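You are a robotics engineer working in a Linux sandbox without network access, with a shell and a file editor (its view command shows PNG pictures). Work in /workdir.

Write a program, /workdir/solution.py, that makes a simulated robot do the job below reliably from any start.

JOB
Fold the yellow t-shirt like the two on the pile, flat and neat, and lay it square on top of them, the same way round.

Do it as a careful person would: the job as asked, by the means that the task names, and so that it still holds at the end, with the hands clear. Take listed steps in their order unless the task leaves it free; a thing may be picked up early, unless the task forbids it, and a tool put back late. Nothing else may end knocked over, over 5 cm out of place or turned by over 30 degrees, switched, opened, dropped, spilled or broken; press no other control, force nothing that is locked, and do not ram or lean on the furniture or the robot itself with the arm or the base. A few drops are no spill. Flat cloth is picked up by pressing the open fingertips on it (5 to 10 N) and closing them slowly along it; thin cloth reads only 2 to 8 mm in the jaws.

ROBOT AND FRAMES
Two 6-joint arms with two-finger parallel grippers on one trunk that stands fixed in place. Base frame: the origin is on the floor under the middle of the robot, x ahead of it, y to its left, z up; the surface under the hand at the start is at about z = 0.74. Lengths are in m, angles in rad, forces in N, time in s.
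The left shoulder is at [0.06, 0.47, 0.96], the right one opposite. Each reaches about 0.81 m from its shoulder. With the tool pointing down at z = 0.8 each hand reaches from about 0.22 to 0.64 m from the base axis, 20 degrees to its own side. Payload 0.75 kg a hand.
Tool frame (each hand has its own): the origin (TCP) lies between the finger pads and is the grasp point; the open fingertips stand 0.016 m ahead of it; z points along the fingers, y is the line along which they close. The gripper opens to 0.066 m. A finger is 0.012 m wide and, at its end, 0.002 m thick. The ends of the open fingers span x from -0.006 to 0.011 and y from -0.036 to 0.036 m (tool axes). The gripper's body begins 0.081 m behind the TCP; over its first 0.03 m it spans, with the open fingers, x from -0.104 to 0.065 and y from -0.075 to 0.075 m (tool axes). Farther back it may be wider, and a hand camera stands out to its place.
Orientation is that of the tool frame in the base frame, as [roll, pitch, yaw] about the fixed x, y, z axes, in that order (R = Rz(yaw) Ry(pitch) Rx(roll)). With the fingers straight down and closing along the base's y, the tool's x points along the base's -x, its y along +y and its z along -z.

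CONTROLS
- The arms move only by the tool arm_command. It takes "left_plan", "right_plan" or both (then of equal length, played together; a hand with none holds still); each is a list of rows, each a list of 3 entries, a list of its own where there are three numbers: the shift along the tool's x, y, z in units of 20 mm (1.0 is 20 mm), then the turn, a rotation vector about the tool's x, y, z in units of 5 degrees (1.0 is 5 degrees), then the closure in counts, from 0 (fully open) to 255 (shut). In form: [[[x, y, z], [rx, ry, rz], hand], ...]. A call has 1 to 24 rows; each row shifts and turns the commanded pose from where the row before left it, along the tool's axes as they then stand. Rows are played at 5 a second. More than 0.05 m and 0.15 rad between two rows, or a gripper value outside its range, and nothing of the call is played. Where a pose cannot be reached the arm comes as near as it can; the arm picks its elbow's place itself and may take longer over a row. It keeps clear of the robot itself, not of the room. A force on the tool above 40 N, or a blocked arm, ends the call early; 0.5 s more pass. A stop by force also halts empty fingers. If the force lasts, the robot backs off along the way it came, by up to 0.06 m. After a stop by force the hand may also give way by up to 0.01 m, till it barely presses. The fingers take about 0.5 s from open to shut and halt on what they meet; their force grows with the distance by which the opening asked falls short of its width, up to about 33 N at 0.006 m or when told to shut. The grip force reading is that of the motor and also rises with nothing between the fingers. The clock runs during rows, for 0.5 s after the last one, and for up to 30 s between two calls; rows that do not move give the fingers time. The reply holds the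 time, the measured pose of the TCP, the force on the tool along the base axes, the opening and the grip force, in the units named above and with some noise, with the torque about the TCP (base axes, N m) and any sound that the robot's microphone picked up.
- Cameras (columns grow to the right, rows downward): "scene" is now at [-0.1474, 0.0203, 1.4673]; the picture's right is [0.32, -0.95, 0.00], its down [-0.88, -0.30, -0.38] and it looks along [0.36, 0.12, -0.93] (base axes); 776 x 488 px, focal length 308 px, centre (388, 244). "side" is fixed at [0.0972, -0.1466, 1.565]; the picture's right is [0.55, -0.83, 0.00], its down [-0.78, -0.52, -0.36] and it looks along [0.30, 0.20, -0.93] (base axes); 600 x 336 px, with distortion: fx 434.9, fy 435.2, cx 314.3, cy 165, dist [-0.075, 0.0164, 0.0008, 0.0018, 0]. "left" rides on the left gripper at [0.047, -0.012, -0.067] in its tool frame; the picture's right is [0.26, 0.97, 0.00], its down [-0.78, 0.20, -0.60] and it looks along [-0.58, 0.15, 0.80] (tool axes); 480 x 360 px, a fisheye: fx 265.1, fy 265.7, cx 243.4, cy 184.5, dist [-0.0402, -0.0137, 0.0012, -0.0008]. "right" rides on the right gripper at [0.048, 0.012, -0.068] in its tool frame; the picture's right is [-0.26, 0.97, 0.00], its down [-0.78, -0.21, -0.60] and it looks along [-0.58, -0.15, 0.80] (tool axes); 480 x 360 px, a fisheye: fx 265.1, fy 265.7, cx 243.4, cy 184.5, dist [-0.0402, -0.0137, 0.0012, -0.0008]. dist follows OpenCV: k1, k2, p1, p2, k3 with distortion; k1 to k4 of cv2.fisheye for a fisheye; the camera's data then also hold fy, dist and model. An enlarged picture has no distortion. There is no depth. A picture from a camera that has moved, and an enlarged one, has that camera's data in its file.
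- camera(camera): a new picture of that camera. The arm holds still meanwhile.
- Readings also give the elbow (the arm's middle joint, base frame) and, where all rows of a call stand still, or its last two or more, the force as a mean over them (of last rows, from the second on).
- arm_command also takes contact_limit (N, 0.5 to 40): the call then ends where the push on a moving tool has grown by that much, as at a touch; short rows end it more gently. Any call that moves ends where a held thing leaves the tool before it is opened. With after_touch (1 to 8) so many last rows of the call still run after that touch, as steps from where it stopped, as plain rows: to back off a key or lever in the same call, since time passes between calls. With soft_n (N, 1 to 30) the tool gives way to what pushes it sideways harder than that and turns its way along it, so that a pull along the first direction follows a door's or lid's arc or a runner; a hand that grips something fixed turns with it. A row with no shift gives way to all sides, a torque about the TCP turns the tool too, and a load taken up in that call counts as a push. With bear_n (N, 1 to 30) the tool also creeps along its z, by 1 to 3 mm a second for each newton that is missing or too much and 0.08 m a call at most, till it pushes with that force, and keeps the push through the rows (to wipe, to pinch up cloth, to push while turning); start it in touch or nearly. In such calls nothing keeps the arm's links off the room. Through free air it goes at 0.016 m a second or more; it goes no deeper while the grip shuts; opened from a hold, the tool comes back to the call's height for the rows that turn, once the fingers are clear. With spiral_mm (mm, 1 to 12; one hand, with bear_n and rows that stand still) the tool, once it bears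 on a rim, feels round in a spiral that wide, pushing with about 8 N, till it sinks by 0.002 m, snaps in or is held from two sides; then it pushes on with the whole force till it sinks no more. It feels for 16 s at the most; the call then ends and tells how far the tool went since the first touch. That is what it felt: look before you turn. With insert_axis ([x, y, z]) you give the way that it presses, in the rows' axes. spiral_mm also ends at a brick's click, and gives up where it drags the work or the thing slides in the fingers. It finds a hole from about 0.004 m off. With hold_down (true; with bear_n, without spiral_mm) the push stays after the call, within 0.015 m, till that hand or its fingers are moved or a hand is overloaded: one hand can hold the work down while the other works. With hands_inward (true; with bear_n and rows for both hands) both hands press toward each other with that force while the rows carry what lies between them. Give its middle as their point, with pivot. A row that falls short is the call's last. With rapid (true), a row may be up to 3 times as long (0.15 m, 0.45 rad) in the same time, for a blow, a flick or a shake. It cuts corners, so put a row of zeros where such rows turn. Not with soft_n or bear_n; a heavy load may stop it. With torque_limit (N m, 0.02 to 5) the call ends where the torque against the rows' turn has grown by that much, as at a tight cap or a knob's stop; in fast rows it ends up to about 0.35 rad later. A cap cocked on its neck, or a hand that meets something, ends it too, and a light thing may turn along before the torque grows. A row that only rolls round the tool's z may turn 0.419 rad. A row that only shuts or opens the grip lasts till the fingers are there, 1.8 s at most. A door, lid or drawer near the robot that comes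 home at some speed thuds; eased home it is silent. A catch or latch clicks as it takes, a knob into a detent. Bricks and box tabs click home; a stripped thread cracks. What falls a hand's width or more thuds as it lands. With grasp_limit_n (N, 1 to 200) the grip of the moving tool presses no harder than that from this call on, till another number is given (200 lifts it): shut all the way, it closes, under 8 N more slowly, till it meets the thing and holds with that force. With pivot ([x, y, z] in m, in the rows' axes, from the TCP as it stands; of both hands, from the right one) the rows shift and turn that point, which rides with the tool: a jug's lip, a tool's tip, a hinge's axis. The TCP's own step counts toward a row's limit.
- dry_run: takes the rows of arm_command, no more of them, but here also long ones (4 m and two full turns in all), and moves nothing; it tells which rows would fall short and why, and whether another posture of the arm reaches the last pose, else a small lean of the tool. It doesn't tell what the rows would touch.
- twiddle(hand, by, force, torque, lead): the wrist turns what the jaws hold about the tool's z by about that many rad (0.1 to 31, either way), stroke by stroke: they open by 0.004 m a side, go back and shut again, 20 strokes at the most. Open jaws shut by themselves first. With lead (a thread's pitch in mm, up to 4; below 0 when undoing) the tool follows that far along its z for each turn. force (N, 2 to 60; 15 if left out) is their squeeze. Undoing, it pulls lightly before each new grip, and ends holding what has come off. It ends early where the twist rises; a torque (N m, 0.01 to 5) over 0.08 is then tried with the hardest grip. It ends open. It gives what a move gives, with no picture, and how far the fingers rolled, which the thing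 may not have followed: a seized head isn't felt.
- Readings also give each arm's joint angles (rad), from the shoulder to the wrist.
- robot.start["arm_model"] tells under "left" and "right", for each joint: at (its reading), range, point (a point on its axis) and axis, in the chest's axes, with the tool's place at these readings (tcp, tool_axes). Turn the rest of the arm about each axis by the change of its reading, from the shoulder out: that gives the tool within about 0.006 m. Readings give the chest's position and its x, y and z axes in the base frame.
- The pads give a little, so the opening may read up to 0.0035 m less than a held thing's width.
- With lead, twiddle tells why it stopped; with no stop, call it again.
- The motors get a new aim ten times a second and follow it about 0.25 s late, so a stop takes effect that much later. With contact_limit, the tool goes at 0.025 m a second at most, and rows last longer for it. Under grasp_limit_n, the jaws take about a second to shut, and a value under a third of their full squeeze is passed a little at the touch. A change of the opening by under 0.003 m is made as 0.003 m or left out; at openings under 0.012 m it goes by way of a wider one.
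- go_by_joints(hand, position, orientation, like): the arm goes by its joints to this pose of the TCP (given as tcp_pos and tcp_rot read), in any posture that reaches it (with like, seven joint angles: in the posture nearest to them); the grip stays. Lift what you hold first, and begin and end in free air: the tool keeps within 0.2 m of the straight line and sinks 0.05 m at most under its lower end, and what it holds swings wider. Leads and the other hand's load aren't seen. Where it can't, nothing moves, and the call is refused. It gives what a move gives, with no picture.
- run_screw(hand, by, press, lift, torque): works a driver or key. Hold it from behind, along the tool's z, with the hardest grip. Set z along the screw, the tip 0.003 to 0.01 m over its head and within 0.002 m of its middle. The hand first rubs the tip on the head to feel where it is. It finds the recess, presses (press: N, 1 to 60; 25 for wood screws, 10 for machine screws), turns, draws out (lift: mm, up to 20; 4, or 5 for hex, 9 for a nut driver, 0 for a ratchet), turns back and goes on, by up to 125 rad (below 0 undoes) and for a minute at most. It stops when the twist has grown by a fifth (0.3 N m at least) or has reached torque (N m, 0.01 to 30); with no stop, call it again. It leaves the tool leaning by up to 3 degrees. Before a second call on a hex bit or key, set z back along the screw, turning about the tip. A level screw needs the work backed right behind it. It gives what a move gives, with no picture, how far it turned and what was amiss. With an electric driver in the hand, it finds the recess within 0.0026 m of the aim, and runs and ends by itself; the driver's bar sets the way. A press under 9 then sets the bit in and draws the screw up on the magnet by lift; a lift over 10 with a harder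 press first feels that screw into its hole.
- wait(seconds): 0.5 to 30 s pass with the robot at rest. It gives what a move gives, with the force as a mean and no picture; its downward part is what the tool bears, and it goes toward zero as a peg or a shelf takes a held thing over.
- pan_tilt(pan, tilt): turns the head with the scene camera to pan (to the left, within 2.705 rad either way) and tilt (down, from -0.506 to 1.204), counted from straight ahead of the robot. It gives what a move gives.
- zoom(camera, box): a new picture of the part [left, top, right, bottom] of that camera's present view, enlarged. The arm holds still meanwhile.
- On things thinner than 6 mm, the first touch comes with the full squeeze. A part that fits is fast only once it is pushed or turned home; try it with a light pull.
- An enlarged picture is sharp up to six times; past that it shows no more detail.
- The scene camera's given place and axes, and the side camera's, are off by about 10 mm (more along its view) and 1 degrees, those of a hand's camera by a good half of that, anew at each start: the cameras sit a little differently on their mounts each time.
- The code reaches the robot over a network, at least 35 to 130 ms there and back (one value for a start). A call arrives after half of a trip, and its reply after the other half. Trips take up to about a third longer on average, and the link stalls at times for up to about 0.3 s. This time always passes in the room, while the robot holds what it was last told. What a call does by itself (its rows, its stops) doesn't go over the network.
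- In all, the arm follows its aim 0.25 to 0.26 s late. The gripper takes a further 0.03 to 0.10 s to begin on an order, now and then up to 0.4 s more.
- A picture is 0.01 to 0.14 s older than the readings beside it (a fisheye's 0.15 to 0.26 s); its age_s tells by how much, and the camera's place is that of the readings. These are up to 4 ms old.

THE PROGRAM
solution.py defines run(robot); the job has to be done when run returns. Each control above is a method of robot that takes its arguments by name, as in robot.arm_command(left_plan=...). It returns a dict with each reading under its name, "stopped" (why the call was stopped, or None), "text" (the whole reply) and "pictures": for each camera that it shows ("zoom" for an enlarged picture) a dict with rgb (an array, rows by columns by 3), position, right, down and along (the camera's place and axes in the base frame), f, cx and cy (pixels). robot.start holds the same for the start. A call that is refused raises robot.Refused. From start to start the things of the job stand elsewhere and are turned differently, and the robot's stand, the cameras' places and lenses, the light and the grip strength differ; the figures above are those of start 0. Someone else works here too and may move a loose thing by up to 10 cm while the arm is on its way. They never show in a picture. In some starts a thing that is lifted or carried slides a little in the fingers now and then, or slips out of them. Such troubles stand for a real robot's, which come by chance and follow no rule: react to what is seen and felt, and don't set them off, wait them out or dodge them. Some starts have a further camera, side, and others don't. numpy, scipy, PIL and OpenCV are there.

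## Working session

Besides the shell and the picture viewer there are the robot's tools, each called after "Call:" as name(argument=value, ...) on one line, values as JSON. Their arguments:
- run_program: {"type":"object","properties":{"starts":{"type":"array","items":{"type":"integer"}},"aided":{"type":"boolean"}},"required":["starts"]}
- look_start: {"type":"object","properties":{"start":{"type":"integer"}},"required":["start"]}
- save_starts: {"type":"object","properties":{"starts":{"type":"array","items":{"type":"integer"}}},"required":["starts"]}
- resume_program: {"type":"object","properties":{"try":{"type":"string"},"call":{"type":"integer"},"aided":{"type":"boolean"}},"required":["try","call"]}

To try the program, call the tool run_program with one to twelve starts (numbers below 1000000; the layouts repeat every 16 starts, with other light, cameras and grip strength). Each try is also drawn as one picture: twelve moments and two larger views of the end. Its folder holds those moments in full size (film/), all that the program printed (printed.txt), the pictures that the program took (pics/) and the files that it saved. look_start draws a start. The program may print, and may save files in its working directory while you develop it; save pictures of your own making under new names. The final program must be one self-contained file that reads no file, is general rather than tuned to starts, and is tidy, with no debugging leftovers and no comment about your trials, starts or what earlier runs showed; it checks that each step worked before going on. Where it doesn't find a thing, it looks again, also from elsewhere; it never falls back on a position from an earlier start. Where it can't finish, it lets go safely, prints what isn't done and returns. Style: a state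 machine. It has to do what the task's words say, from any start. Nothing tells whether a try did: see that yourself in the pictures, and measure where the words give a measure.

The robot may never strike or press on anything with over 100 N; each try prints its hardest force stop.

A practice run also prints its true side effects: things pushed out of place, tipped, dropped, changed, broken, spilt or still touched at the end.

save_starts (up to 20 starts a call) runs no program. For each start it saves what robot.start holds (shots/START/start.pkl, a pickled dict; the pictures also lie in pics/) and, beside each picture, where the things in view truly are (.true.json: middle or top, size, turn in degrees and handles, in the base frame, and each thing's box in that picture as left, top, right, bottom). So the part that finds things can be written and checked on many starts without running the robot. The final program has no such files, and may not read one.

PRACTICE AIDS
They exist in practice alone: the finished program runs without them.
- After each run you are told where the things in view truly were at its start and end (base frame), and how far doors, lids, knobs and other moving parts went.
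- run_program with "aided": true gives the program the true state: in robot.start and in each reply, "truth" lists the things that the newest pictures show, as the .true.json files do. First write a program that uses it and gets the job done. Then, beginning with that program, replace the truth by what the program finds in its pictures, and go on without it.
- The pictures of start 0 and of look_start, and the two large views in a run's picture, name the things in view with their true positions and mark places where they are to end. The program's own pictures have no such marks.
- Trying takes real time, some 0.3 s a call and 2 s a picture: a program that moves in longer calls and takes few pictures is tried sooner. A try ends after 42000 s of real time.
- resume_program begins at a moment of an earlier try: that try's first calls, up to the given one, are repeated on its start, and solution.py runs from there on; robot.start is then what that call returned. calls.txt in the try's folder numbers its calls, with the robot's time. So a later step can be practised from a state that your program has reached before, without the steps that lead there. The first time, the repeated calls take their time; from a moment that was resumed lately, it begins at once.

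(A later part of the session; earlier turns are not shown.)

View /workdir/tmp/m0.png

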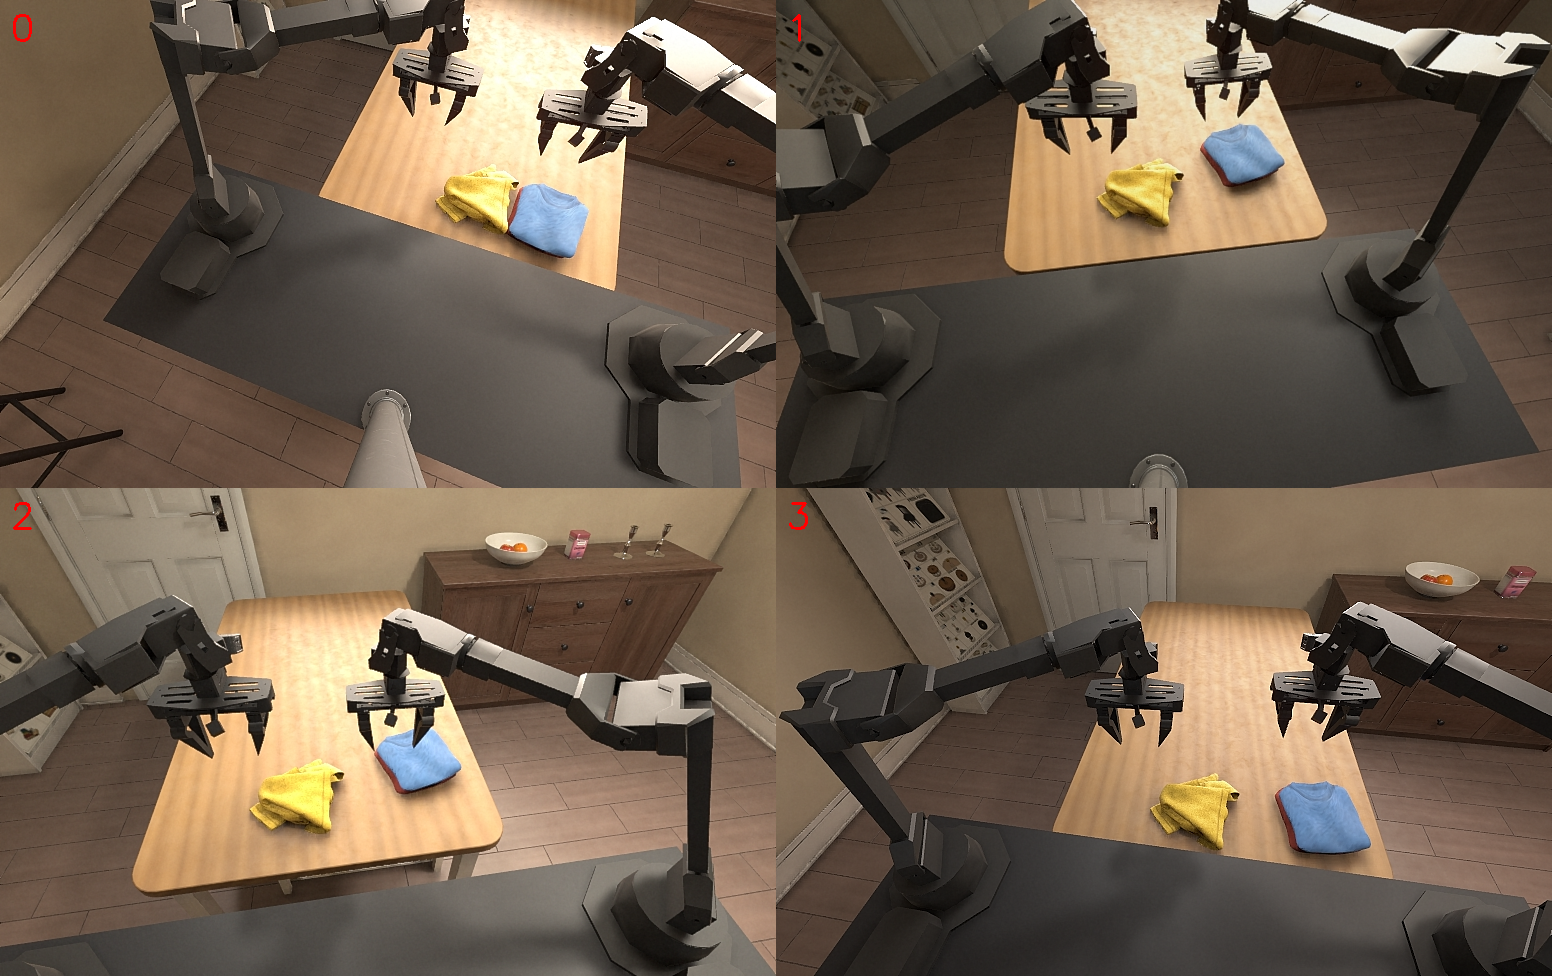

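View /workdir/tmp/m1.png

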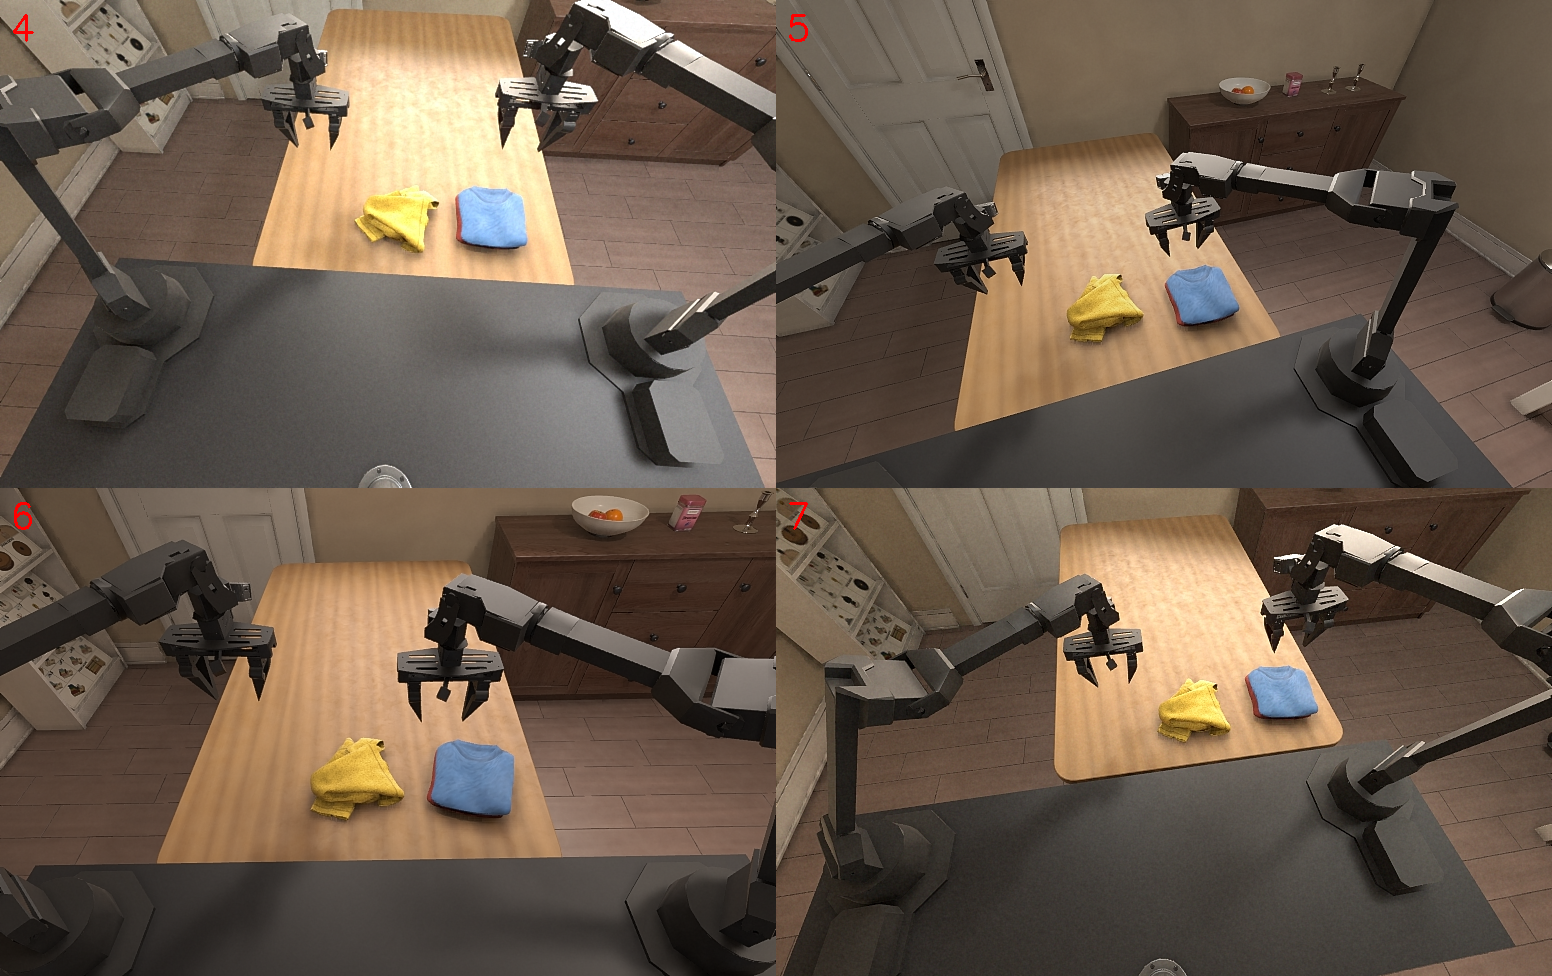

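View /workdir/tmp/m2.png

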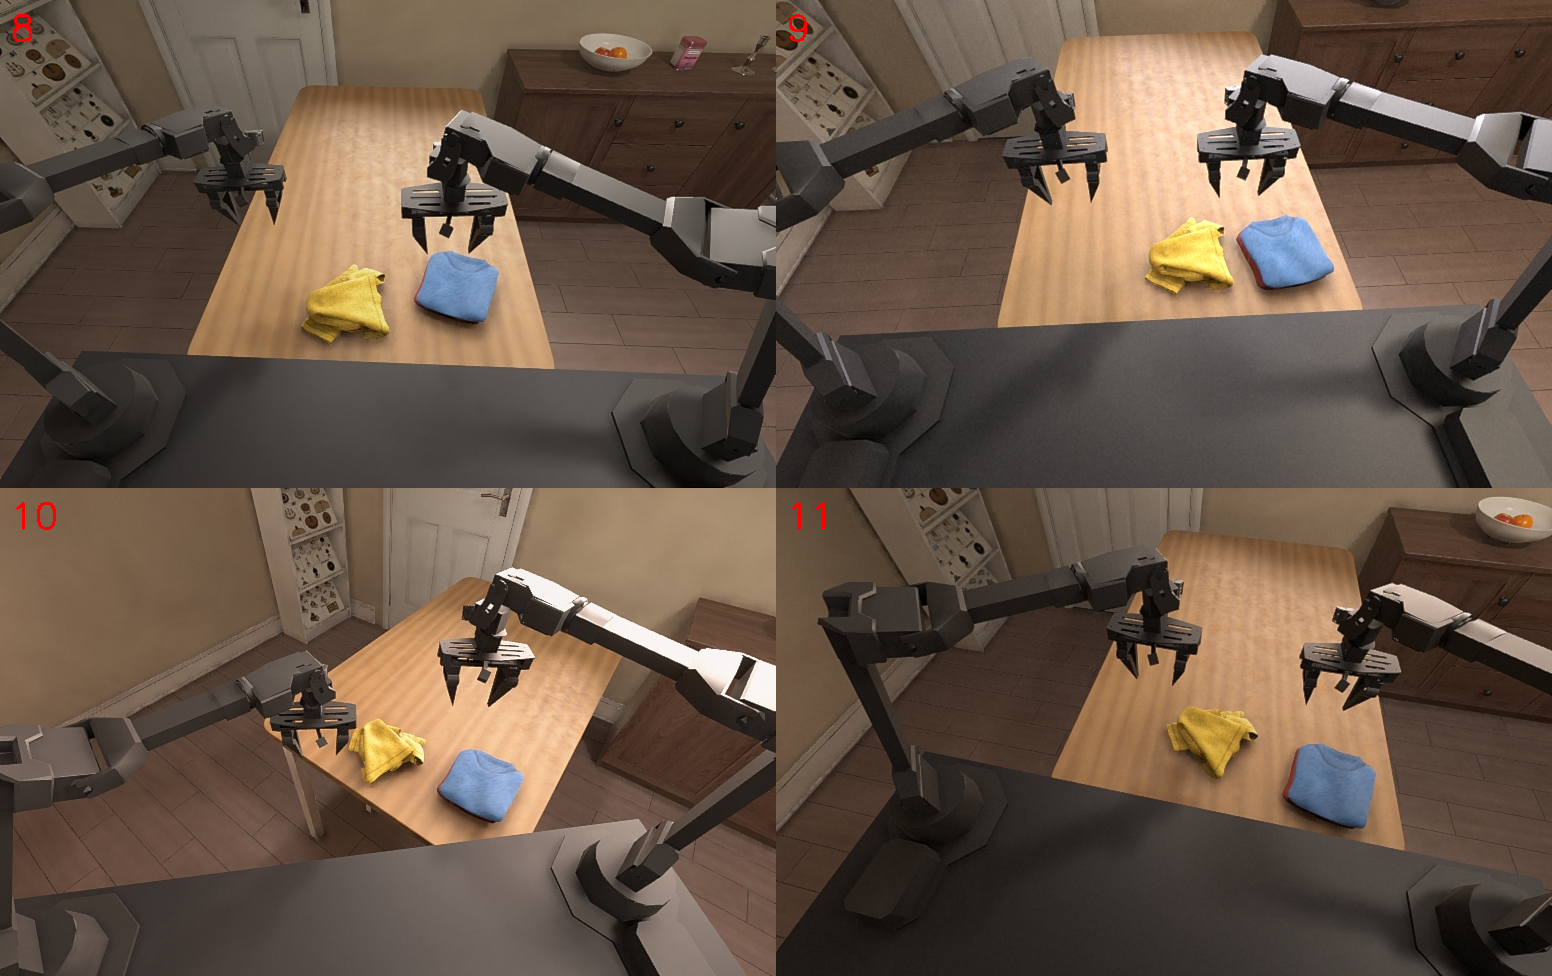

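View /workdir/tmp/m3.png

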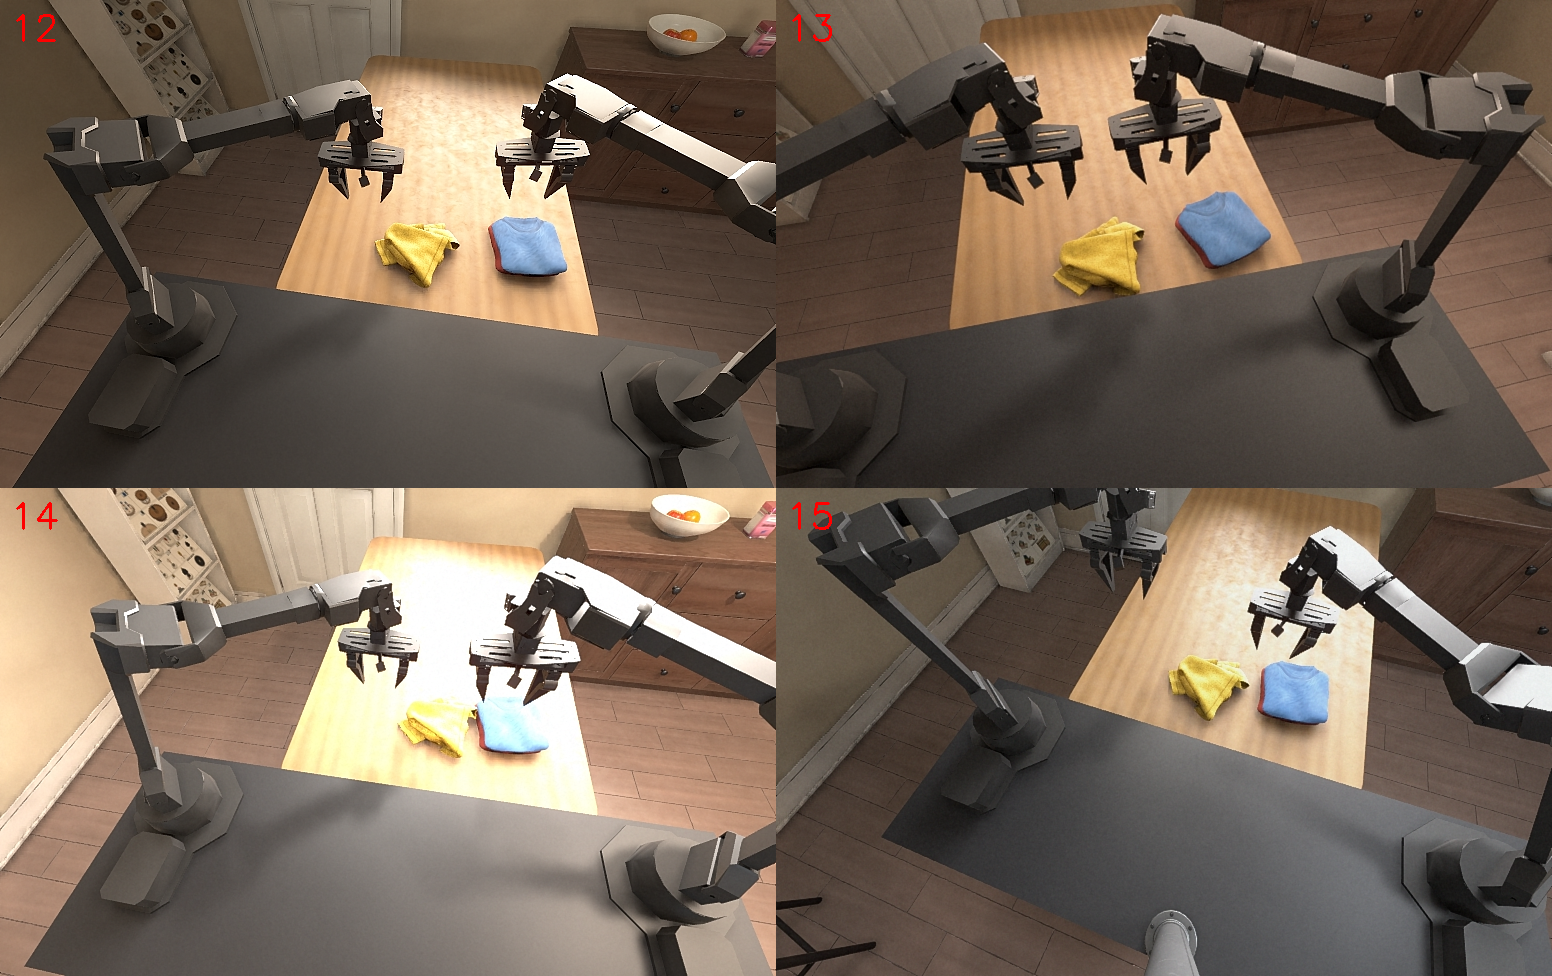

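```bash
cd /workdir; cat > solution.py <<'E'
import numpy as np, time, os, sys
from scipy.spatial.transform import Rotation as Rot

def run(robot):
    print(os.getcwd(), os.listdir('.'), sys.version, os.cpu_count())
    print([a for a in dir(robot) if not a.startswith('_')])
    s = robot.start
    print(s.get('truth'))
    r = robot.pan_tilt(pan=0.0, tilt=0.95)
    print(r['text'], list(r.keys()), list(r['pictures'].keys()))
    r = robot.camera(camera='scene')
    p = r['pictures']['scene']
    print(r['text'], r.get('truth'))
    def px(P):
        d = np.array(P) - p['position']
        return p['cx'] + p['f']*d@p['right']/(d@p['along']), p['cy'] + p['f']*d@p['down']/(d@p['along'])
    for th in r['truth'][:2] if isinstance(r['truth'], list) else r['truth']['things'][:2]:
        u, v = px(th['centre'])
        z = robot.zoom(camera='scene', box=[int(u-65), int(v-50), int(u+65), int(v+50)])
        print(z['text'], {k: (v if k != 'rgb' else v.shape) for k, v in z['pictures']['zoom'].items()})
    z = robot.zoom(camera='right', box=[100, 0, 420, 200])
    print(z['text'], {k: (v if k != 'rgb' else v.shape) for k, v in z['pictures']['zoom'].items()})
    z = robot.zoom(camera='side', box=[200, 100, 500, 330])
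    print(z['text'], {k: (v if k != 'rgb' else v.shape) for k, v in z['pictures']['zoom'].items()})
    t = time.time()
    r = robot.arm_command(left_plan=[[[0, 1, 0], [0, 0, 0], 0]]*10, right_plan=[[[0, -1, 0], [0, 0, 0], 0]]*10)
    print(time.time()-t, r['text'], list(r['pictures'].keys()), r.keys())
    r = robot.dry_run(left_plan=[[[-20, 0, 12], [0, 0, 0], 0]])
    print(r)
E
```

```text
(no output)
```

Call:
run_program(starts=[4], aided=true)

```text
start 4: the program ran to its end; ended at 4 s after 8 calls; force stops 0; side effects: none; picture: runs/002_start4/film.png
truly, at the start (base frame, m): yellow t-shirt middle [0.391, -0.001, 0.763], its own corners (two of the hem, then the upper outer ends) [[0.3, -0.007, 0.742], [0.36, -0.076, 0.755], [0.432, -0.097, 0.752], [0.372, 0.105, 0.741]], the middle of its top edge [0.491, -0.052, 0.755], 24% lying open; folded blue t-shirt middle [0.399, -0.245, 0.77], turned -92.0 degrees; folded red t-shirt middle [0.404, -0.24, 0.75], turned -95.0 degrees
truly, at the end (base frame, m): yellow t-shirt middle [0.391, -0.001, 0.763], its own corners (two of the hem, then the upper outer ends) [[0.3, -0.007, 0.742], [0.36, -0.076, 0.755], [0.432, -0.097, 0.752], [0.372, 0.105, 0.741]], the middle of its top edge [0.491, -0.052, 0.755], 24% lying open; folded blue t-shirt middle [0.399, -0.245, 0.77], turned -92.0 degrees; folded red t-shirt middle [0.404, -0.24, 0.75], turned -95.0 degrees
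91]), 'f': 616.1, 'cx': 248.0, 'cy': 93.3, 'age_s': 0.066, 'rgb': (332, 600, 3)}
5.710476398468018 time_s: 4.2
left_tcp_pos: [0.38, 0.3756, 1.0055]
left_tcp_rot: [3.138, -0.016, 3.14]
left_ft_force: [9.5, -3.6, 2.2]
left_ft_torque: [0.11, 0.23, -0.01]
left_opening: 0.0659
left_finger_force: 0.1
left_joint angles: [0.286, -0.056, 0.0, 1.82, 0.002, 1.395, 0.283]
left_elbow: [0.1011, 0.4579, 1.2629]
right_tcp_pos: [0.3593, -0.4126, 1.0536]
right_tcp_rot: [-3.136, -0.016, -3.14]
right_ft_force: [10.0, 2.1, 2.7]
right_ft_torque: [0.03, 0.13, -0.02]
right_opening: 0.0659
right_finger_force: 0.0
right_joint angles: [0.19, -0.168, 0.0, 1.78, -0.002, 1.546, 0.188]
right_elbow: [0.068, -0.468, 1.2658]
left joints allow a turn about the tool's z of: [3.316, -2.793]
right joints allow a turn about the tool's z of: [2.793, -3.142]
chest position: [0.0001, -0.0001, 0.9601]
chest axes: [[1.0, 0.0, 0.0], [0.0, 1.0, 0.0], [0.0, 0.0, 1.0]]
head pan, tilt: [0.002, 0.949] [] dict_keys(['stopped', 'text', 'time_s', 'left_tcp_pos', 'left_tcp_rot', 'left_ft_force', 'left_ft_torque', 'left_opening', 'left_finger_force', 'left_joint angles', 'left_elbow', 'right_tcp_pos', 'right_tcp_rot', 'right_ft_force', 'right_ft_torque', 'right_opening', 'right_finger_force', 'right_joint angles', 'right_elbow', "left joints allow a turn about the tool's z of", "right joints allow a turn about the tool's z of", 'chest position', 'chest axes', 'head pan, tilt', 'truth', 'pictures'])
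{'stopped': None, 'text': 'left hand would fall short: row 1 (row 1: joint 2 at its end (1 is at the shoulder); short by 0.147 m and 0.0 rad; no clear posture reaches the last pose from here)', 'left hand would fall short': 'row 1 (row 1: joint 2 at its end (1 is at the shoulder); short by 0.147 m and 0.0 rad; no clear posture reaches the last pose from here)', 'truth': [{'name': 'yellow t-shirt', 'centre': [0.391, -0.001, 0.763], 'corners': [[0.282, -0.061, 0.754], [0.43, -0.108, 0.764], [0.494, -0.026, 0.743], [0.369, 0.118, 0.745]], 'top_z': 0.8, 'own_corners': [[0.3, -0.007, 0.742], [0.36, -0.076, 0.755], [0.432, -0.097, 0.752], [0.372, 0.105, 0.741]], 'lies_open': 0.24, 'neck': [0.491, -0.052, 0.755]}, {'name': 'folded blue t-shirt', 'centre': [0.399, -0.245, 0.77], 'size': [0.18, 0.199, 0.02], 'yaw': -92.0, 'tilt': 0, 'foot_top_z': [0.76, 0.781]}, {'name': 'folded red t-shirt', 'centre': [0.404, -0.24, 0.75], 'size': [0.18, 0.199, 0.02], 'yaw': -95.0, 'tilt': 0, 'foot_top_z': [0.737, 0.762]}], 'pictures': {}}
```

```bash
cd /workdir; ls -R runs | head -60; cat runs/002_start4/printed.txt | cut -c1-400; cat runs/002_start4/calls.txt
```

```text
runs:
002_start4

runs/002_start4:
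calls.txt
film
film.png
pics
printed.txt
solution.py

runs/002_start4/film:
00_0s.png
01_0s.png
02_0s.png
03_1s.png
04_1s.png
05_1s.png
06_1s.png
07_1s.png
08_1s.png
09_4s.png
10_4s.png
11_4s.png

runs/002_start4/pics:
000_left.json
000_left.png
000_right.json
000_right.png
000_scene.json
000_scene.png
000_side.json
000_side.png
002_scene.json
002_scene.png
003_zoom.json
003_zoom.png
004_zoom.json
004_zoom.png
005_zoom.json
005_zoom.png
006_zoom.json
006_zoom.png
/workdir/runs/002_start4 ['.link', 'solution.py', 'printed.txt', 'pics'] 3.13.15 (main, Aug  5 2026, 12:25:43) [GCC 15.3.0] 2
['Refused', 'start']
[{'name': 'yellow t-shirt', 'centre': [0.391, -0.001, 0.763], 'corners': [[0.282, -0.061, 0.754], [0.43, -0.108, 0.764], [0.494, -0.026, 0.743], [0.369, 0.118, 0.745]], 'top_z': 0.8, 'own_corners': [[0.3, -0.007, 0.742], [0.36, -0.076, 0.755], [0.432, -0.097, 0.752], [0.372, 0.105, 0.741]], 'lies_open': 0.24, 'neck': [0.491, -0.052, 0.755]}, {'name': 'folded blue t-shirt', 'centre': [0.399, -0.245
time_s: 1.2
left_tcp_pos: [0.3776, 0.1777, 1.008]
left_tcp_rot: [3.131, -0.011, 3.138]
left_ft_force: [3.4, -3.0, 2.1]
left_ft_torque: [0.13, 0.2, 0.01]
left_opening: 0.0659
left_finger_force: 0.1
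left_joint angles: [0.744, 0.264, 0.0, 1.395, 0.0, 1.497, 0.74]
left_elbow: [0.1599, 0.378, 1.2339]
right_tcp_pos: [0.3575, -0.2161, 1.0539]
right_tcp_rot: [-3.129, -0.009, -3.138]
right_ft_force: [-0.4, 0.2, -0.5]
right_ft_torque: [0.04, 0.01, 0.0]
right_opening: 0.0659
right_finger_force: 0.0
right_joint angles: [0.709, 0.117, 0.0, 1.443, -0.003, 1.595, 0.703]
right_elbow: [0.1322, -0.4092, 1.251]
chest position: [0.0001, -0.0001, 0.9601]
chest axes: [[1.0, 0.0, 0.0], [0.0, 1.0, 0.0], [0.0, 0.0, 1.0]]
head pan, tilt: [0.002, 0.949] ['stopped', 'text', 'time_s', 'left_tcp_pos', 'left_tcp_rot', 'left_ft_force', 'left_ft_torque', 'left_opening', 'left_finger_force', 'left_joint angles', 'left_elbow', 'right_tcp_pos', 'right_tcp_rot', 'right_ft_force', 'right_ft_torque', 'right_opening', 'right_finger_force', 'right_joint angles', 'right_elbow', 'chest position', 'chest axes', 'head pan, tilt', 'tr
taken [{'name': 'yellow t-shirt', 'centre': [0.391, -0.001, 0.763], 'corners': [[0.282, -0.061, 0.754], [0.43, -0.108, 0.764], [0.494, -0.026, 0.743], [0.369, 0.118, 0.745]], 'top_z': 0.8, 'own_corners': [[0.3, -0.007, 0.742], [0.36, -0.076, 0.755], [0.432, -0.097, 0.752], [0.372, 0.105, 0.741]], 'lies_open': 0.24, 'neck': [0.491, -0.052, 0.755]}, {'name': 'folded blue t-shirt', 'centre': [0.399, 
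4.88 times; it has an f, cx and cy of its own {'position': array([-1.2540e-01,  1.0000e-04,  1.4842e+00]), 'right': array([ 0.0014, -1.    ,  0.    ]), 'down': array([-0.8126, -0.0011, -0.5828]), 'along': array([ 5.828e-01,  8.000e-04, -8.126e-01]), 'f': 1598.1, 'cx': 388.0, 'cy': 244.0, 'age_s': 0.015, 'rgb': (488, 776, 3)}
4.88 times; it has an f, cx and cy of its own {'position': array([-1.2540e-01,  1.0000e-04,  1.4842e+00]), 'right': array([ 0.0014, -1.    ,  0.    ]), 'down': array([-0.8126, -0.0011, -0.5828]), 'along': array([ 5.828e-01,  8.000e-04, -8.126e-01]), 'f': 1598.1, 'cx': -51.2, 'cy': 263.5, 'age_s': 0.025, 'rgb': (488, 776, 3)}
0.94 times; it has an f, cx and cy of its own {'position': array([ 0.3114, -0.2025,  1.1226]), 'right': array([ 0.2539,  0.9672, -0.0143]), 'down': array([ 0.7819, -0.1966,  0.5916]), 'along': array([ 0.5693, -0.1613, -0.8061]), 'f': 248.2, 'cx': 200.3, 'cy': 376.6, 'age_s': 0.24, 'rgb': (480, 480, 3)}
1.42 times; it has an f, cx and cy of its own {'position': array([0.1267, 0.1326, 1.598 ]), 'right': array([-0.5222, -0.8528,  0.    ]), 'down': array([-0.8009,  0.4904, -0.3436]), 'along': array([ 0.293 , -0.1794, -0.9391]), 'f': 616.1, 'cx': 248.0, 'cy': 93.3, 'age_s': 0.066, 'rgb': (332, 600, 3)}
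5.710476398468018 time_s: 4.2
left_tcp_pos: [0.38, 0.3756, 1.0055]
left_tcp_rot: [3.138, -0.016, 3.14]
left_ft_force: [9.5, -3.6, 2.2]
left_ft_torque: [0.11, 0.23, -0.01]
left_opening: 0.0659
left_finger_force: 0.1
left_joint angles: [0.286, -0.056, 0.0, 1.82, 0.002, 1.395, 0.283]
left_elbow: [0.1011, 0.4579, 1.2629]
right_tcp_pos: [0.3593, -0.4126, 1.0536]
right_tcp_rot: [-3.136, -0.016, -3.14]
right_ft_force: [10.0, 2.1, 2.7]
right_ft_torque: [0.03, 0.13, -0.02]
right_opening: 0.0659
right_finger_force: 0.0
right_joint angles: [0.19, -0.168, 0.0, 1.78, -0.002, 1.546, 0.188]
right_elbow: [0.068, -0.468, 1.2658]
left joints allow a turn about the tool's z of: [3.316, -2.793]
right joints allow a turn about the tool's z of: [2.793, -3.142]
chest position: [0.0001, -0.0001, 0.9601]
chest axes: [[1.0, 0.0, 0.0], [0.0, 1.0, 0.0], [0.0, 0.0, 1.0]]
head pan, tilt: [0.002, 0.949] [] dict_keys(['stopped', 'text', 'time_s', 'left_tcp_pos', 'left_tcp_rot', 'left_ft_force', 'left_ft_torque', 'left_opening', 'left_finger_force', 'left_joint angles', 'left_elbow', 'right_tcp_pos', 'right_tcp_rot', 'right_ft_force', 'right_ft_torque', 'right_opening', 'right_finger_force', 'right_joint angles', 'right_elbow', "left joints allow a turn about the tool
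{'stopped': None, 'text': 'left hand would fall short: row 1 (row 1: joint 2 at its end (1 is at the shoulder); short by 0.147 m and 0.0 rad; no clear posture reaches the last pose from here)', 'left hand would fall short': 'row 1 (row 1: joint 2 at its end (1 is at the shoulder); short by 0.147 m and 0.0 rad; no clear posture reaches the last pose from here)', 'truth': [{'name': 'yellow t-shirt',
1 1.2 s pan_tilt
2 1.3 s camera
3 1.4 s zoom
4 1.5 s zoom
5 1.6 s zoom
6 1.7 s zoom
7 4.2 s arm_command
8 4.3 s dry_run
```

View /workdir/runs/002_start4/film.png

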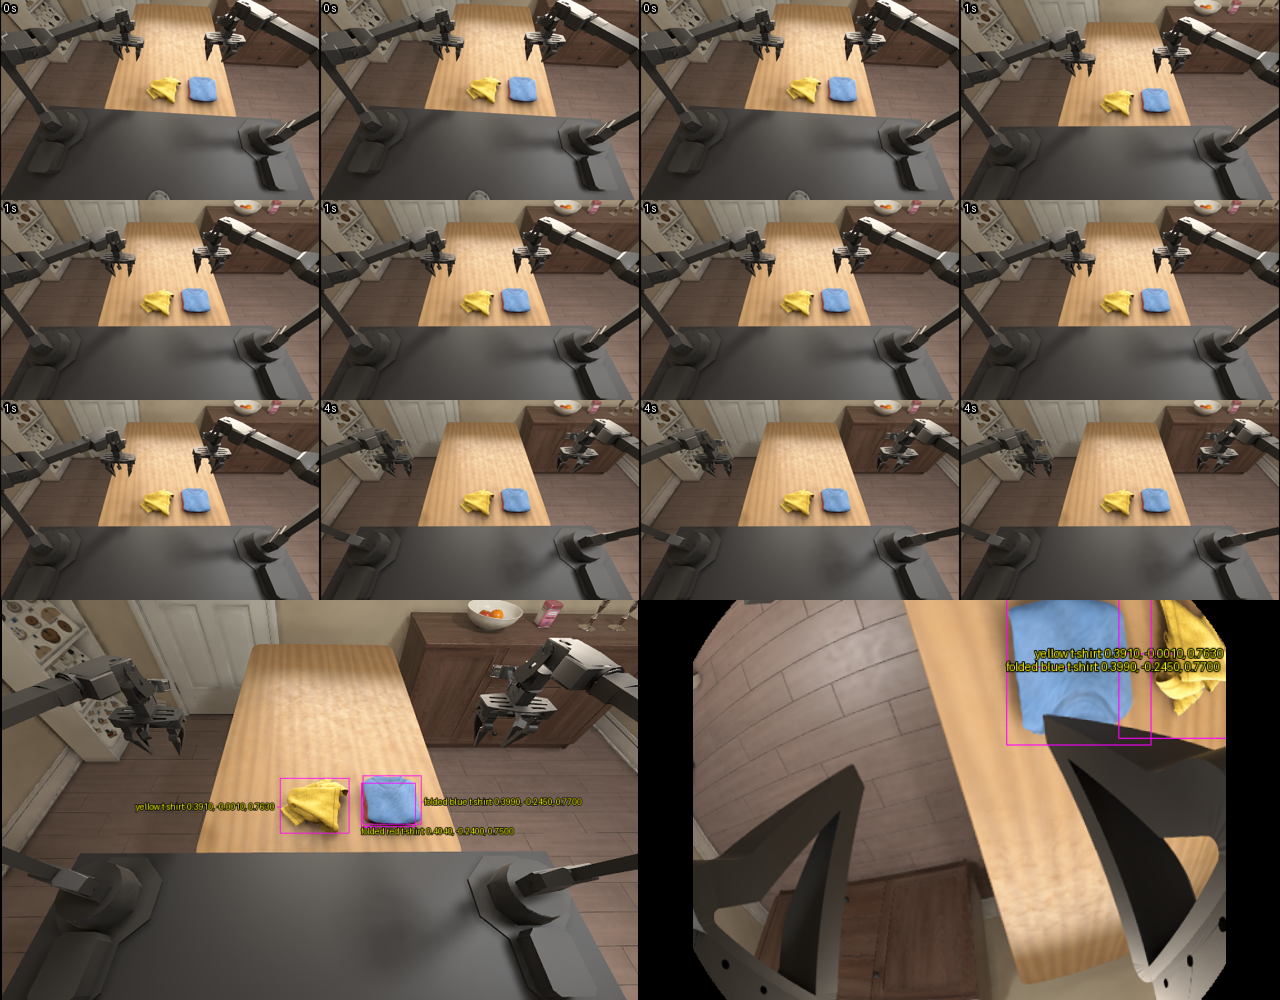

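```bash
cd /workdir; python3 -c "
import cv2,numpy as np
a=cv2.imread('runs/002_start4/pics/003_zoom.png');b=cv2.imread('runs/002_start4/pics/004_zoom.png')
c=cv2.imread('runs/002_start4/pics/005_zoom.png');d=cv2.imread('runs/002_start4/pics/006_zoom.png')
o=np.zeros((980,1552,3),np.uint8);o[:488,:776]=a;o[:488,776:]=b;o[490:970,:480]=c;o[490:490+332,776:776+600]=d
cv2.imwrite('tmp/a.png',o)"
```

```text
(no output)
```

View /workdir/tmp/a.png

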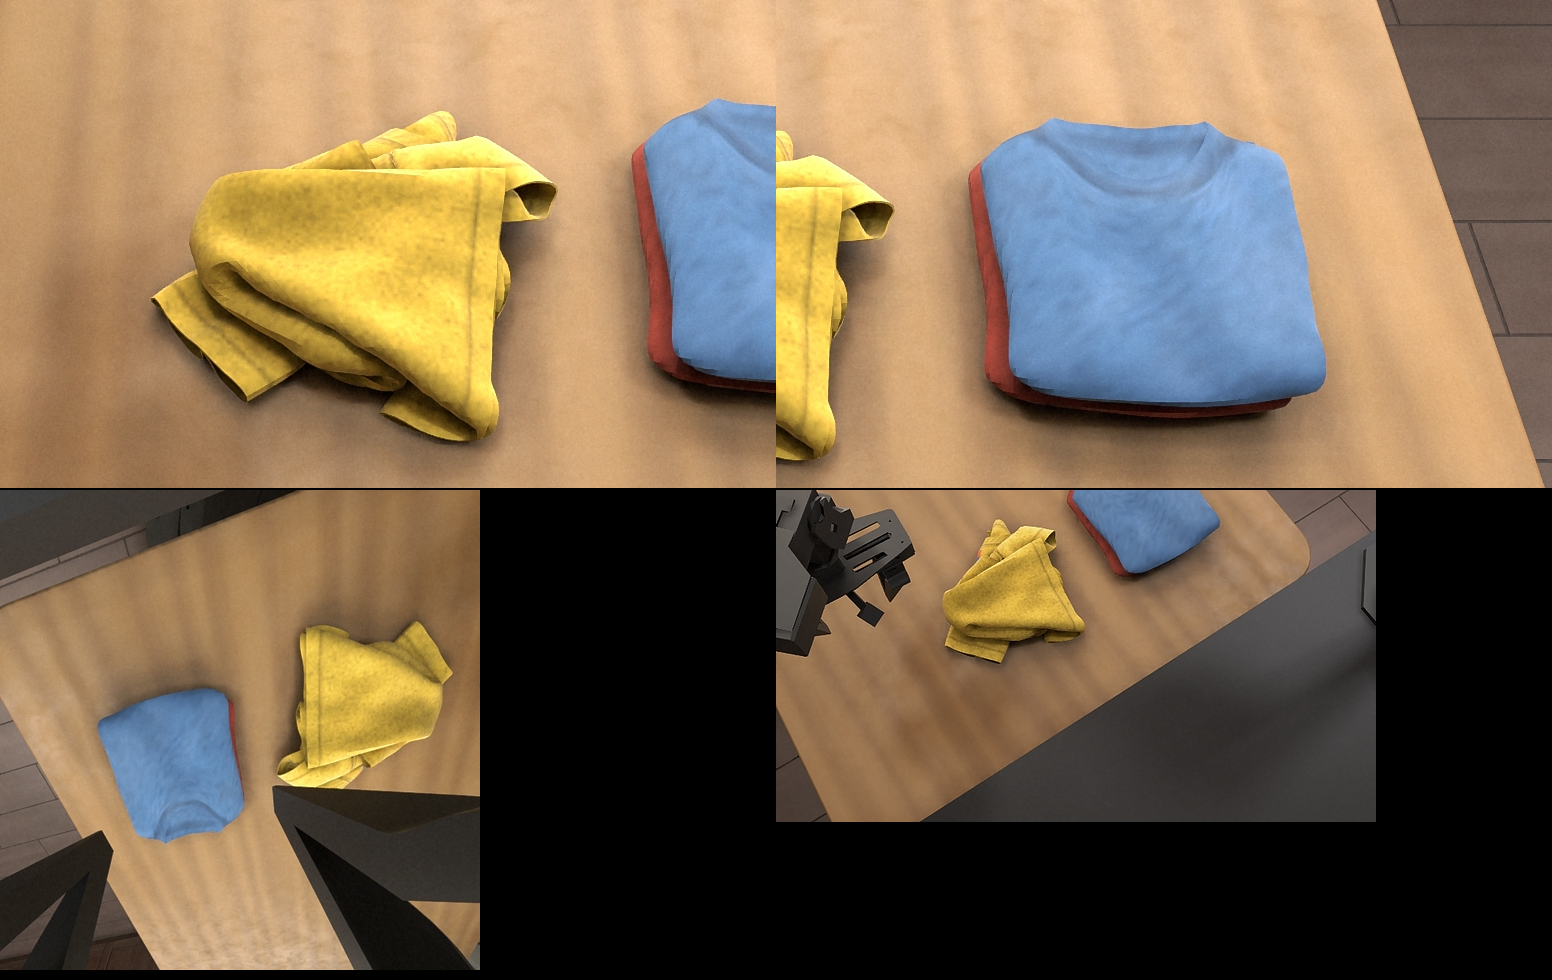

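```bash
mkdir -p /workdir/dev; cd /workdir; cat > dev/lib0.py <<'E'
import numpy as np, cv2, time
from scipy.spatial.transform import Rotation as Rot, Slerp
np.set_printoptions(precision=3, suppress=True, linewidth=160)
H=('left','right')
SH={'left':np.array([.06,.47,.96]),'right':np.array([.06,-.47,.96])}
def unit(v):
    v=np.asarray(v,float); return v/np.linalg.norm(v)
def tool(yaw=0.,tilt=0.,roll=0.):
    """fingers down; yaw: direction in which -x tool points; tilt>0: fingers point toward that direction"""
    return Rot.from_euler('z',yaw)*Rot.from_euler('y',-tilt)*Rot.from_euler('x',roll)*Rot.from_euler('y',np.pi)
def project(p,P):
    d=np.asarray(P,float)-p['position']
    z=d@p['along']
    return np.stack([p['cx']+p['f']*(d@p['right'])/z,p['cy']+p['f']*(d@p['down'])/z],-1)
def ray(p,uv):
    uv=np.asarray(uv,float)
    return p['along']+((uv[...,0:1]-p['cx'])*p['right']+(uv[...,1:2]-p['cy'])*p['down'])/p['f']
def onplane(p,uv,z):
    d=ray(p,uv); return p['position']+d*((z-p['position'][2])/d[...,2:3])
class Bot:
    def __init__(s,robot,grip=None):
        s.r=robot; s.last=robot.start; s.n=0; s.t0=time.time()
        s.pos={};s.rot={};s.grip={}
        for h in H:
            s.sync(h); s.grip[h]=0 if s.last[h+'_opening']>.06 else (255 if s.last[h+'_opening']<.012 else int(255*(1-s.last[h+'_opening']/.066)))
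        s.cam=robot.start.get('pictures',{}).get('scene'); s.shots=[]
    def mpos(s,h): return np.array(s.last[h+'_tcp_pos'])
    def mrot(s,h): return Rot.from_euler('xyz',s.last[h+'_tcp_rot'])
    def sync(s,h): s.pos[h]=s.mpos(h); s.rot[h]=s.mrot(h)
    def info(s,tag=''):
        l=s.last
        print(f"[{tag}] t={l['time_s']} real={time.time()-s.t0:.0f} stop={l['stopped']}",*[f"{h[0]}: {s.mpos(h)} err{(s.mpos(h)-s.pos[h])*1000} F{l[h+'_ft_force']} o={l[h+'_opening']}" for h in H])
    def play(s,paths,**kw):
        """paths: hand-> list of (pos,rot,grip)"""
        n=max(len(v) for v in paths.values())
        for h in paths: paths[h]=list(paths[h])+[paths[h][-1]]*(n-len(paths[h]))
        for i in range(0,n,24):
            a={}
            for h,pp in paths.items():
                rows=[]
                for P,R,g in pp[i:i+24]:
                    rows.append([(s.rot[h].inv().apply(P-s.pos[h])/.02).tolist(),((s.rot[h].inv()*R).as_rotvec()/np.radians(5)).tolist(),int(g)])
                    s.pos[h]=np.array(P,float);s.rot[h]=R;s.grip[h]=g
                a[h+'_plan']=rows
            s.last=s.r.arm_command(**a,**kw)
            if s.last['stopped']:
                print('STOP',s.last['stopped'])
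                for h in paths: s.sync(h)
                return False
        return True
    def move(s,left=None,right=None,speed=.2,**kw):
        """each: list of waypoints (pos,rot,grip) (None keeps); both hands equal number of waypoints"""
        W={h:(w if isinstance(w,list) else [w]) for h,w in zip(H,(left,right)) if w is not None}
        cur={h:(s.pos[h],s.rot[h],s.grip[h]) for h in W}; paths={h:[] for h in W}
        for k in range(max(len(w) for w in W.values())):
            tg={};n=1
            for h,w in W.items():
                t=list(w[min(k,len(w)-1)])+[None]*3
                tg[h]=tuple(c if x is None else x for x,c in zip(t[:3],cur[h]))
                tg[h]=(np.array(tg[h][0],float),)+tg[h][1:]
                n=max(n,int(np.ceil(np.linalg.norm(tg[h][0]-cur[h][0])/(speed*.2)-1e-6)),int(np.ceil((cur[h][1].inv()*tg[h][1]).magnitude()/(.44 if kw.get('rapid') else .145))))
            for h in W:
                rv=(cur[h][1].inv()*tg[h][1]).as_rotvec()
                for i in range(1,n+1):
                    f=i/n
                    paths[h].append((cur[h][0]+(tg[h][0]-cur[h][0])*f,cur[h][1]*Rot.from_rotvec(rv*f),tg[h][2]))
                cur[h]=tg[h]
        return s.play(paths,**kw)
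    def fingers(s,hands,g,n=3,**kw):
        return s.play({h:[(s.pos[h],s.rot[h],s.grip[h]+(g-s.grip[h])*(i+1)/n) for i in range(n)] for h in hands},**kw)
    def scene(s):
        r=s.r.camera(camera='scene'); s.cam=r['pictures']['scene']; s.truth=r.get('truth'); return s.cam
    def zoom(s,P,half,tag=None):
        if s.cam is None: s.scene()
        u,v=project(s.cam,P); w=half*s.cam['f']/((np.array(P)-s.cam['position'])@s.cam['along'])
        r=s.r.zoom(camera='scene',box=[int(max(0,u-w)),int(max(0,v-w*.62)),int(min(775,u+w)),int(min(487,v+w*.62))])
        s.truth=r.get('truth'); p=r['pictures']['zoom']; s.keep(p['rgb'],tag); return p
    def wrist(s,h,tag=None):
        p=s.r.camera(camera=h)['pictures'][h]; s.keep(p['rgb'],tag); return p
    def keep(s,rgb,tag=None):
        im=np.ascontiguousarray(rgb[:,:,::-1]); k=min(520/im.shape[1],327/im.shape[0]); im=cv2.resize(im,None,fx=k,fy=k,interpolation=cv2.INTER_AREA)
        o=np.zeros((327,520,3),np.uint8); o[:im.shape[0],:im.shape[1]]=im[:327,:520]
        cv2.putText(o,f"{len(s.shots)} {tag or ''}",(4,16),0,.55,(255,0,0),2); s.shots.append(o)
        t=s.shots+[o*0]*(-len(s.shots)%3)
        for k in range(0,len(t),9):
            cv2.imwrite(f'mont{k//9}.jpg',np.vstack([np.hstack(t[i:i+3]) for i in range(k,min(len(t),k+9),3)]))
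        if tag and s.truth:
            t=s.truth[0]; print('   truth',tag,{k:t.get(k) for k in('own_corners','neck','lies_open','top_z')})
E
cat > solution.py <<'E'
import sys; sys.path.insert(0,'/workdir/dev')
from lib0 import *
def run(robot):
    b=Bot(robot)
    robot.pan_tilt(pan=0.0,tilt=0.85); b.scene()
    # drift test
    for i in range(3):
        b.move(left=(b.pos['left']+[0,.001,0],)); b.info('drift')
    c=np.array(robot.start['truth'][0]['own_corners'])
    g=c[0]+[.0,-.02,0]
    R=tool(-1.1,0.0)
    b.move(left=([g[0],g[1],.85],R,60),right=([.35,-.42,1.0],)); b.info('above')
    b.zoom([.38,0,.78],.25,'above'); b.wrist('left')
    b.move(left=([g[0],g[1],.765],),speed=.1); b.info('down')
    b.zoom([.33,0,.78],.15,'down')
    b.fingers(['left'],60,8,bear_n=6); b.info('bear'); print(b.last['text'])
    b.zoom([.33,0,.78],.15,'bear'); b.wrist('left')
    b.fingers(['left'],255,8); b.info('closed')
    b.wrist('left'); b.sync('left')
    b.move(left=([g[0]+.03,g[1]+.05,.95],)); b.info('lift')
    b.zoom([.38,0,.85],.3,'lift')
    b.move(left=([.38,.1,1.25],tool(-1.1,1.2))); b.info('lift2')
    b.zoom([.38,0.1,1.0],.45,'lift2')
    b.last=robot.wait(seconds=1); b.info('wait')
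    b.zoom([.38,0.1,1.0],.45,'lift2')
E
```

```text
(no output)
```

Call:
run_program(starts=[4], aided=true)

```text
start 4: the program ran to its end; ended at 20 s after 21 calls; force stops 0; side effects: child tee is still touched; picture: runs/003_start4/film.png
truly, at the start (base frame, m): yellow t-shirt middle [0.391, -0.001, 0.763], its own corners (two of the hem, then the upper outer ends) [[0.3, -0.007, 0.742], [0.36, -0.076, 0.755], [0.432, -0.097, 0.752], [0.372, 0.105, 0.741]], the middle of its top edge [0.491, -0.052, 0.755], 24% lying open; folded blue t-shirt middle [0.399, -0.245, 0.77], turned -92.0 degrees; folded red t-shirt middle [0.404, -0.24, 0.75], turned -95.0 degrees
truly, at the end (base frame, m): yellow t-shirt middle [0.399, 0.076, 1.041], its own corners (two of the hem, then the upper outer ends) [[0.362, 0.092, 1.183], [0.343, 0.016, 1.1], [0.44, 0.112, 0.87], [0.358, 0.016, 0.942]], the middle of its top edge [0.436, 0.076, 0.893], 12% lying open; folded blue t-shirt middle [0.399, -0.245, 0.77], turned -92.0 degrees; folded red t-shirt middle [0.404, -0.24, 0.75], turned -95.0 degrees
one l: [ 0.304 -0.03   0.761] err[ 4.3 -3.3 -3.7] F[-1.0, 1.1, 9.8] o=0.05 r: [ 0.355 -0.421  0.999] err[ 5.4 -0.9 -1.3] F[8.1, 1.2, 0.9] o=0.0659
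time_s: 10.1
left_tcp_pos: [0.3043, -0.0303, 0.7613]
left_tcp_rot: [3.135, 0.014, 2.047]
left_ft_force: [-1.0, 1.1, 9.8]
left_mean force: [-0.93, 2.66, 7.51]
left_ft_torque: [0.39, -0.01, 0.06]
left_opening: 0.05
left_finger_force: 0.1
left_joint angles: [1.119, 0.96, 0.0, 1.03, -0.007, 1.14, 0.028]
left_elbow: [0.1819, 0.218, 1.0829]
right_tcp_pos: [0.3554, -0.4209, 0.9987]
right_tcp_rot: [-3.136, -0.017, 3.141]
right_ft_force: [8.1, 1.2, 0.9]
right_mean force: [8.34, 1.75, 1.2]
right_ft_torque: [0.02, 0.2, -0.06]
right_opening: 0.0659
right_finger_force: 0.0
right_joint angles: [0.166, -0.161, 0.0, 1.958, -0.002, 1.363, 0.164]
right_elbow: [0.0701, -0.4682, 1.266]
left joints allow a turn about the tool's z of: [2.967, -2.967]
chest position: [-0.0, -0.0001, 0.9601]
chest axes: [[1.0, 0.0, 0.0001], [0.0, 1.0, 0.0], [-0.0001, 0.0, 1.0]]
head pan, tilt: [0.0, 0.85]
   truth bear {'own_corners': [[0.3, -0.008, 0.742], [0.355, -0.076, 0.745], [0.432, -0.097, 0.752], [0.371, 0.105, 0.741]], 'neck': [0.491, -0.051, 0.756], 'lies_open': 0.23, 'top_z': 0.799}
[closed] t=14.4 real=144 stop=None l: [ 0.304 -0.031  0.761] err[ 4.3 -3.8 -4.2] F[-3.1, 6.2, 8.4] o=0.0027 r: [ 0.355 -0.421  0.999] err[ 5.1 -1.  -1.3] F[7.1, 1.1, 0.6] o=0.0659
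[lift] t=16.1 real=171 stop=None l: [0.327 0.026 0.924] err[ -3.2   3.  -26.3] F[1.3, -1.6, -6.0] o=0.0027 r: [ 0.355 -0.421  0.999] err[ 5.  -1.1 -1.3] F[6.1, 1.5, 0.6] o=0.0659
   truth lift {'own_corners': [[0.294, 0.027, 0.878], [0.323, -0.071, 0.764], [0.431, -0.096, 0.755], [0.36, 0.104, 0.741]], 'neck': [0.488, -0.045, 0.758], 'lies_open': 0.21, 'top_z': 0.94}
[lift2] t=18.7 real=196 stop=None l: [0.384 0.096 1.234] err[  4.1  -4.3 -15.8] F[8.0, -6.3, 5.7] o=0.0027 r: [ 0.355 -0.421  0.999] err[ 4.9 -1.1 -1.3] F[5.0, 0.9, 0.0] o=0.0659
   truth lift2 {'own_corners': [[0.361, 0.088, 1.182], [0.354, 0.005, 1.1], [0.435, 0.118, 0.87], [0.384, 0.013, 0.942]], 'neck': [0.43, 0.078, 0.893], 'lies_open': 0.12, 'top_z': 1.26}
[wait] t=20.4 real=212 stop=None l: [0.383 0.096 1.235] err[  3.4  -4.5 -15.3] F[7.2, -5.8, 4.3] o=0.0027 r: [ 0.355 -0.421  0.999] err[ 4.8 -1.2 -1.4] F[4.3, 1.1, 0.3] o=0.0659
   truth lift2 {'own_corners': [[0.362, 0.092, 1.183], [0.343, 0.017, 1.099], [0.439, 0.112, 0.87], [0.356, 0.017, 0.941]], 'neck': [0.436, 0.076, 0.893], 'lies_open': 0.12, 'top_z': 1.261}
```

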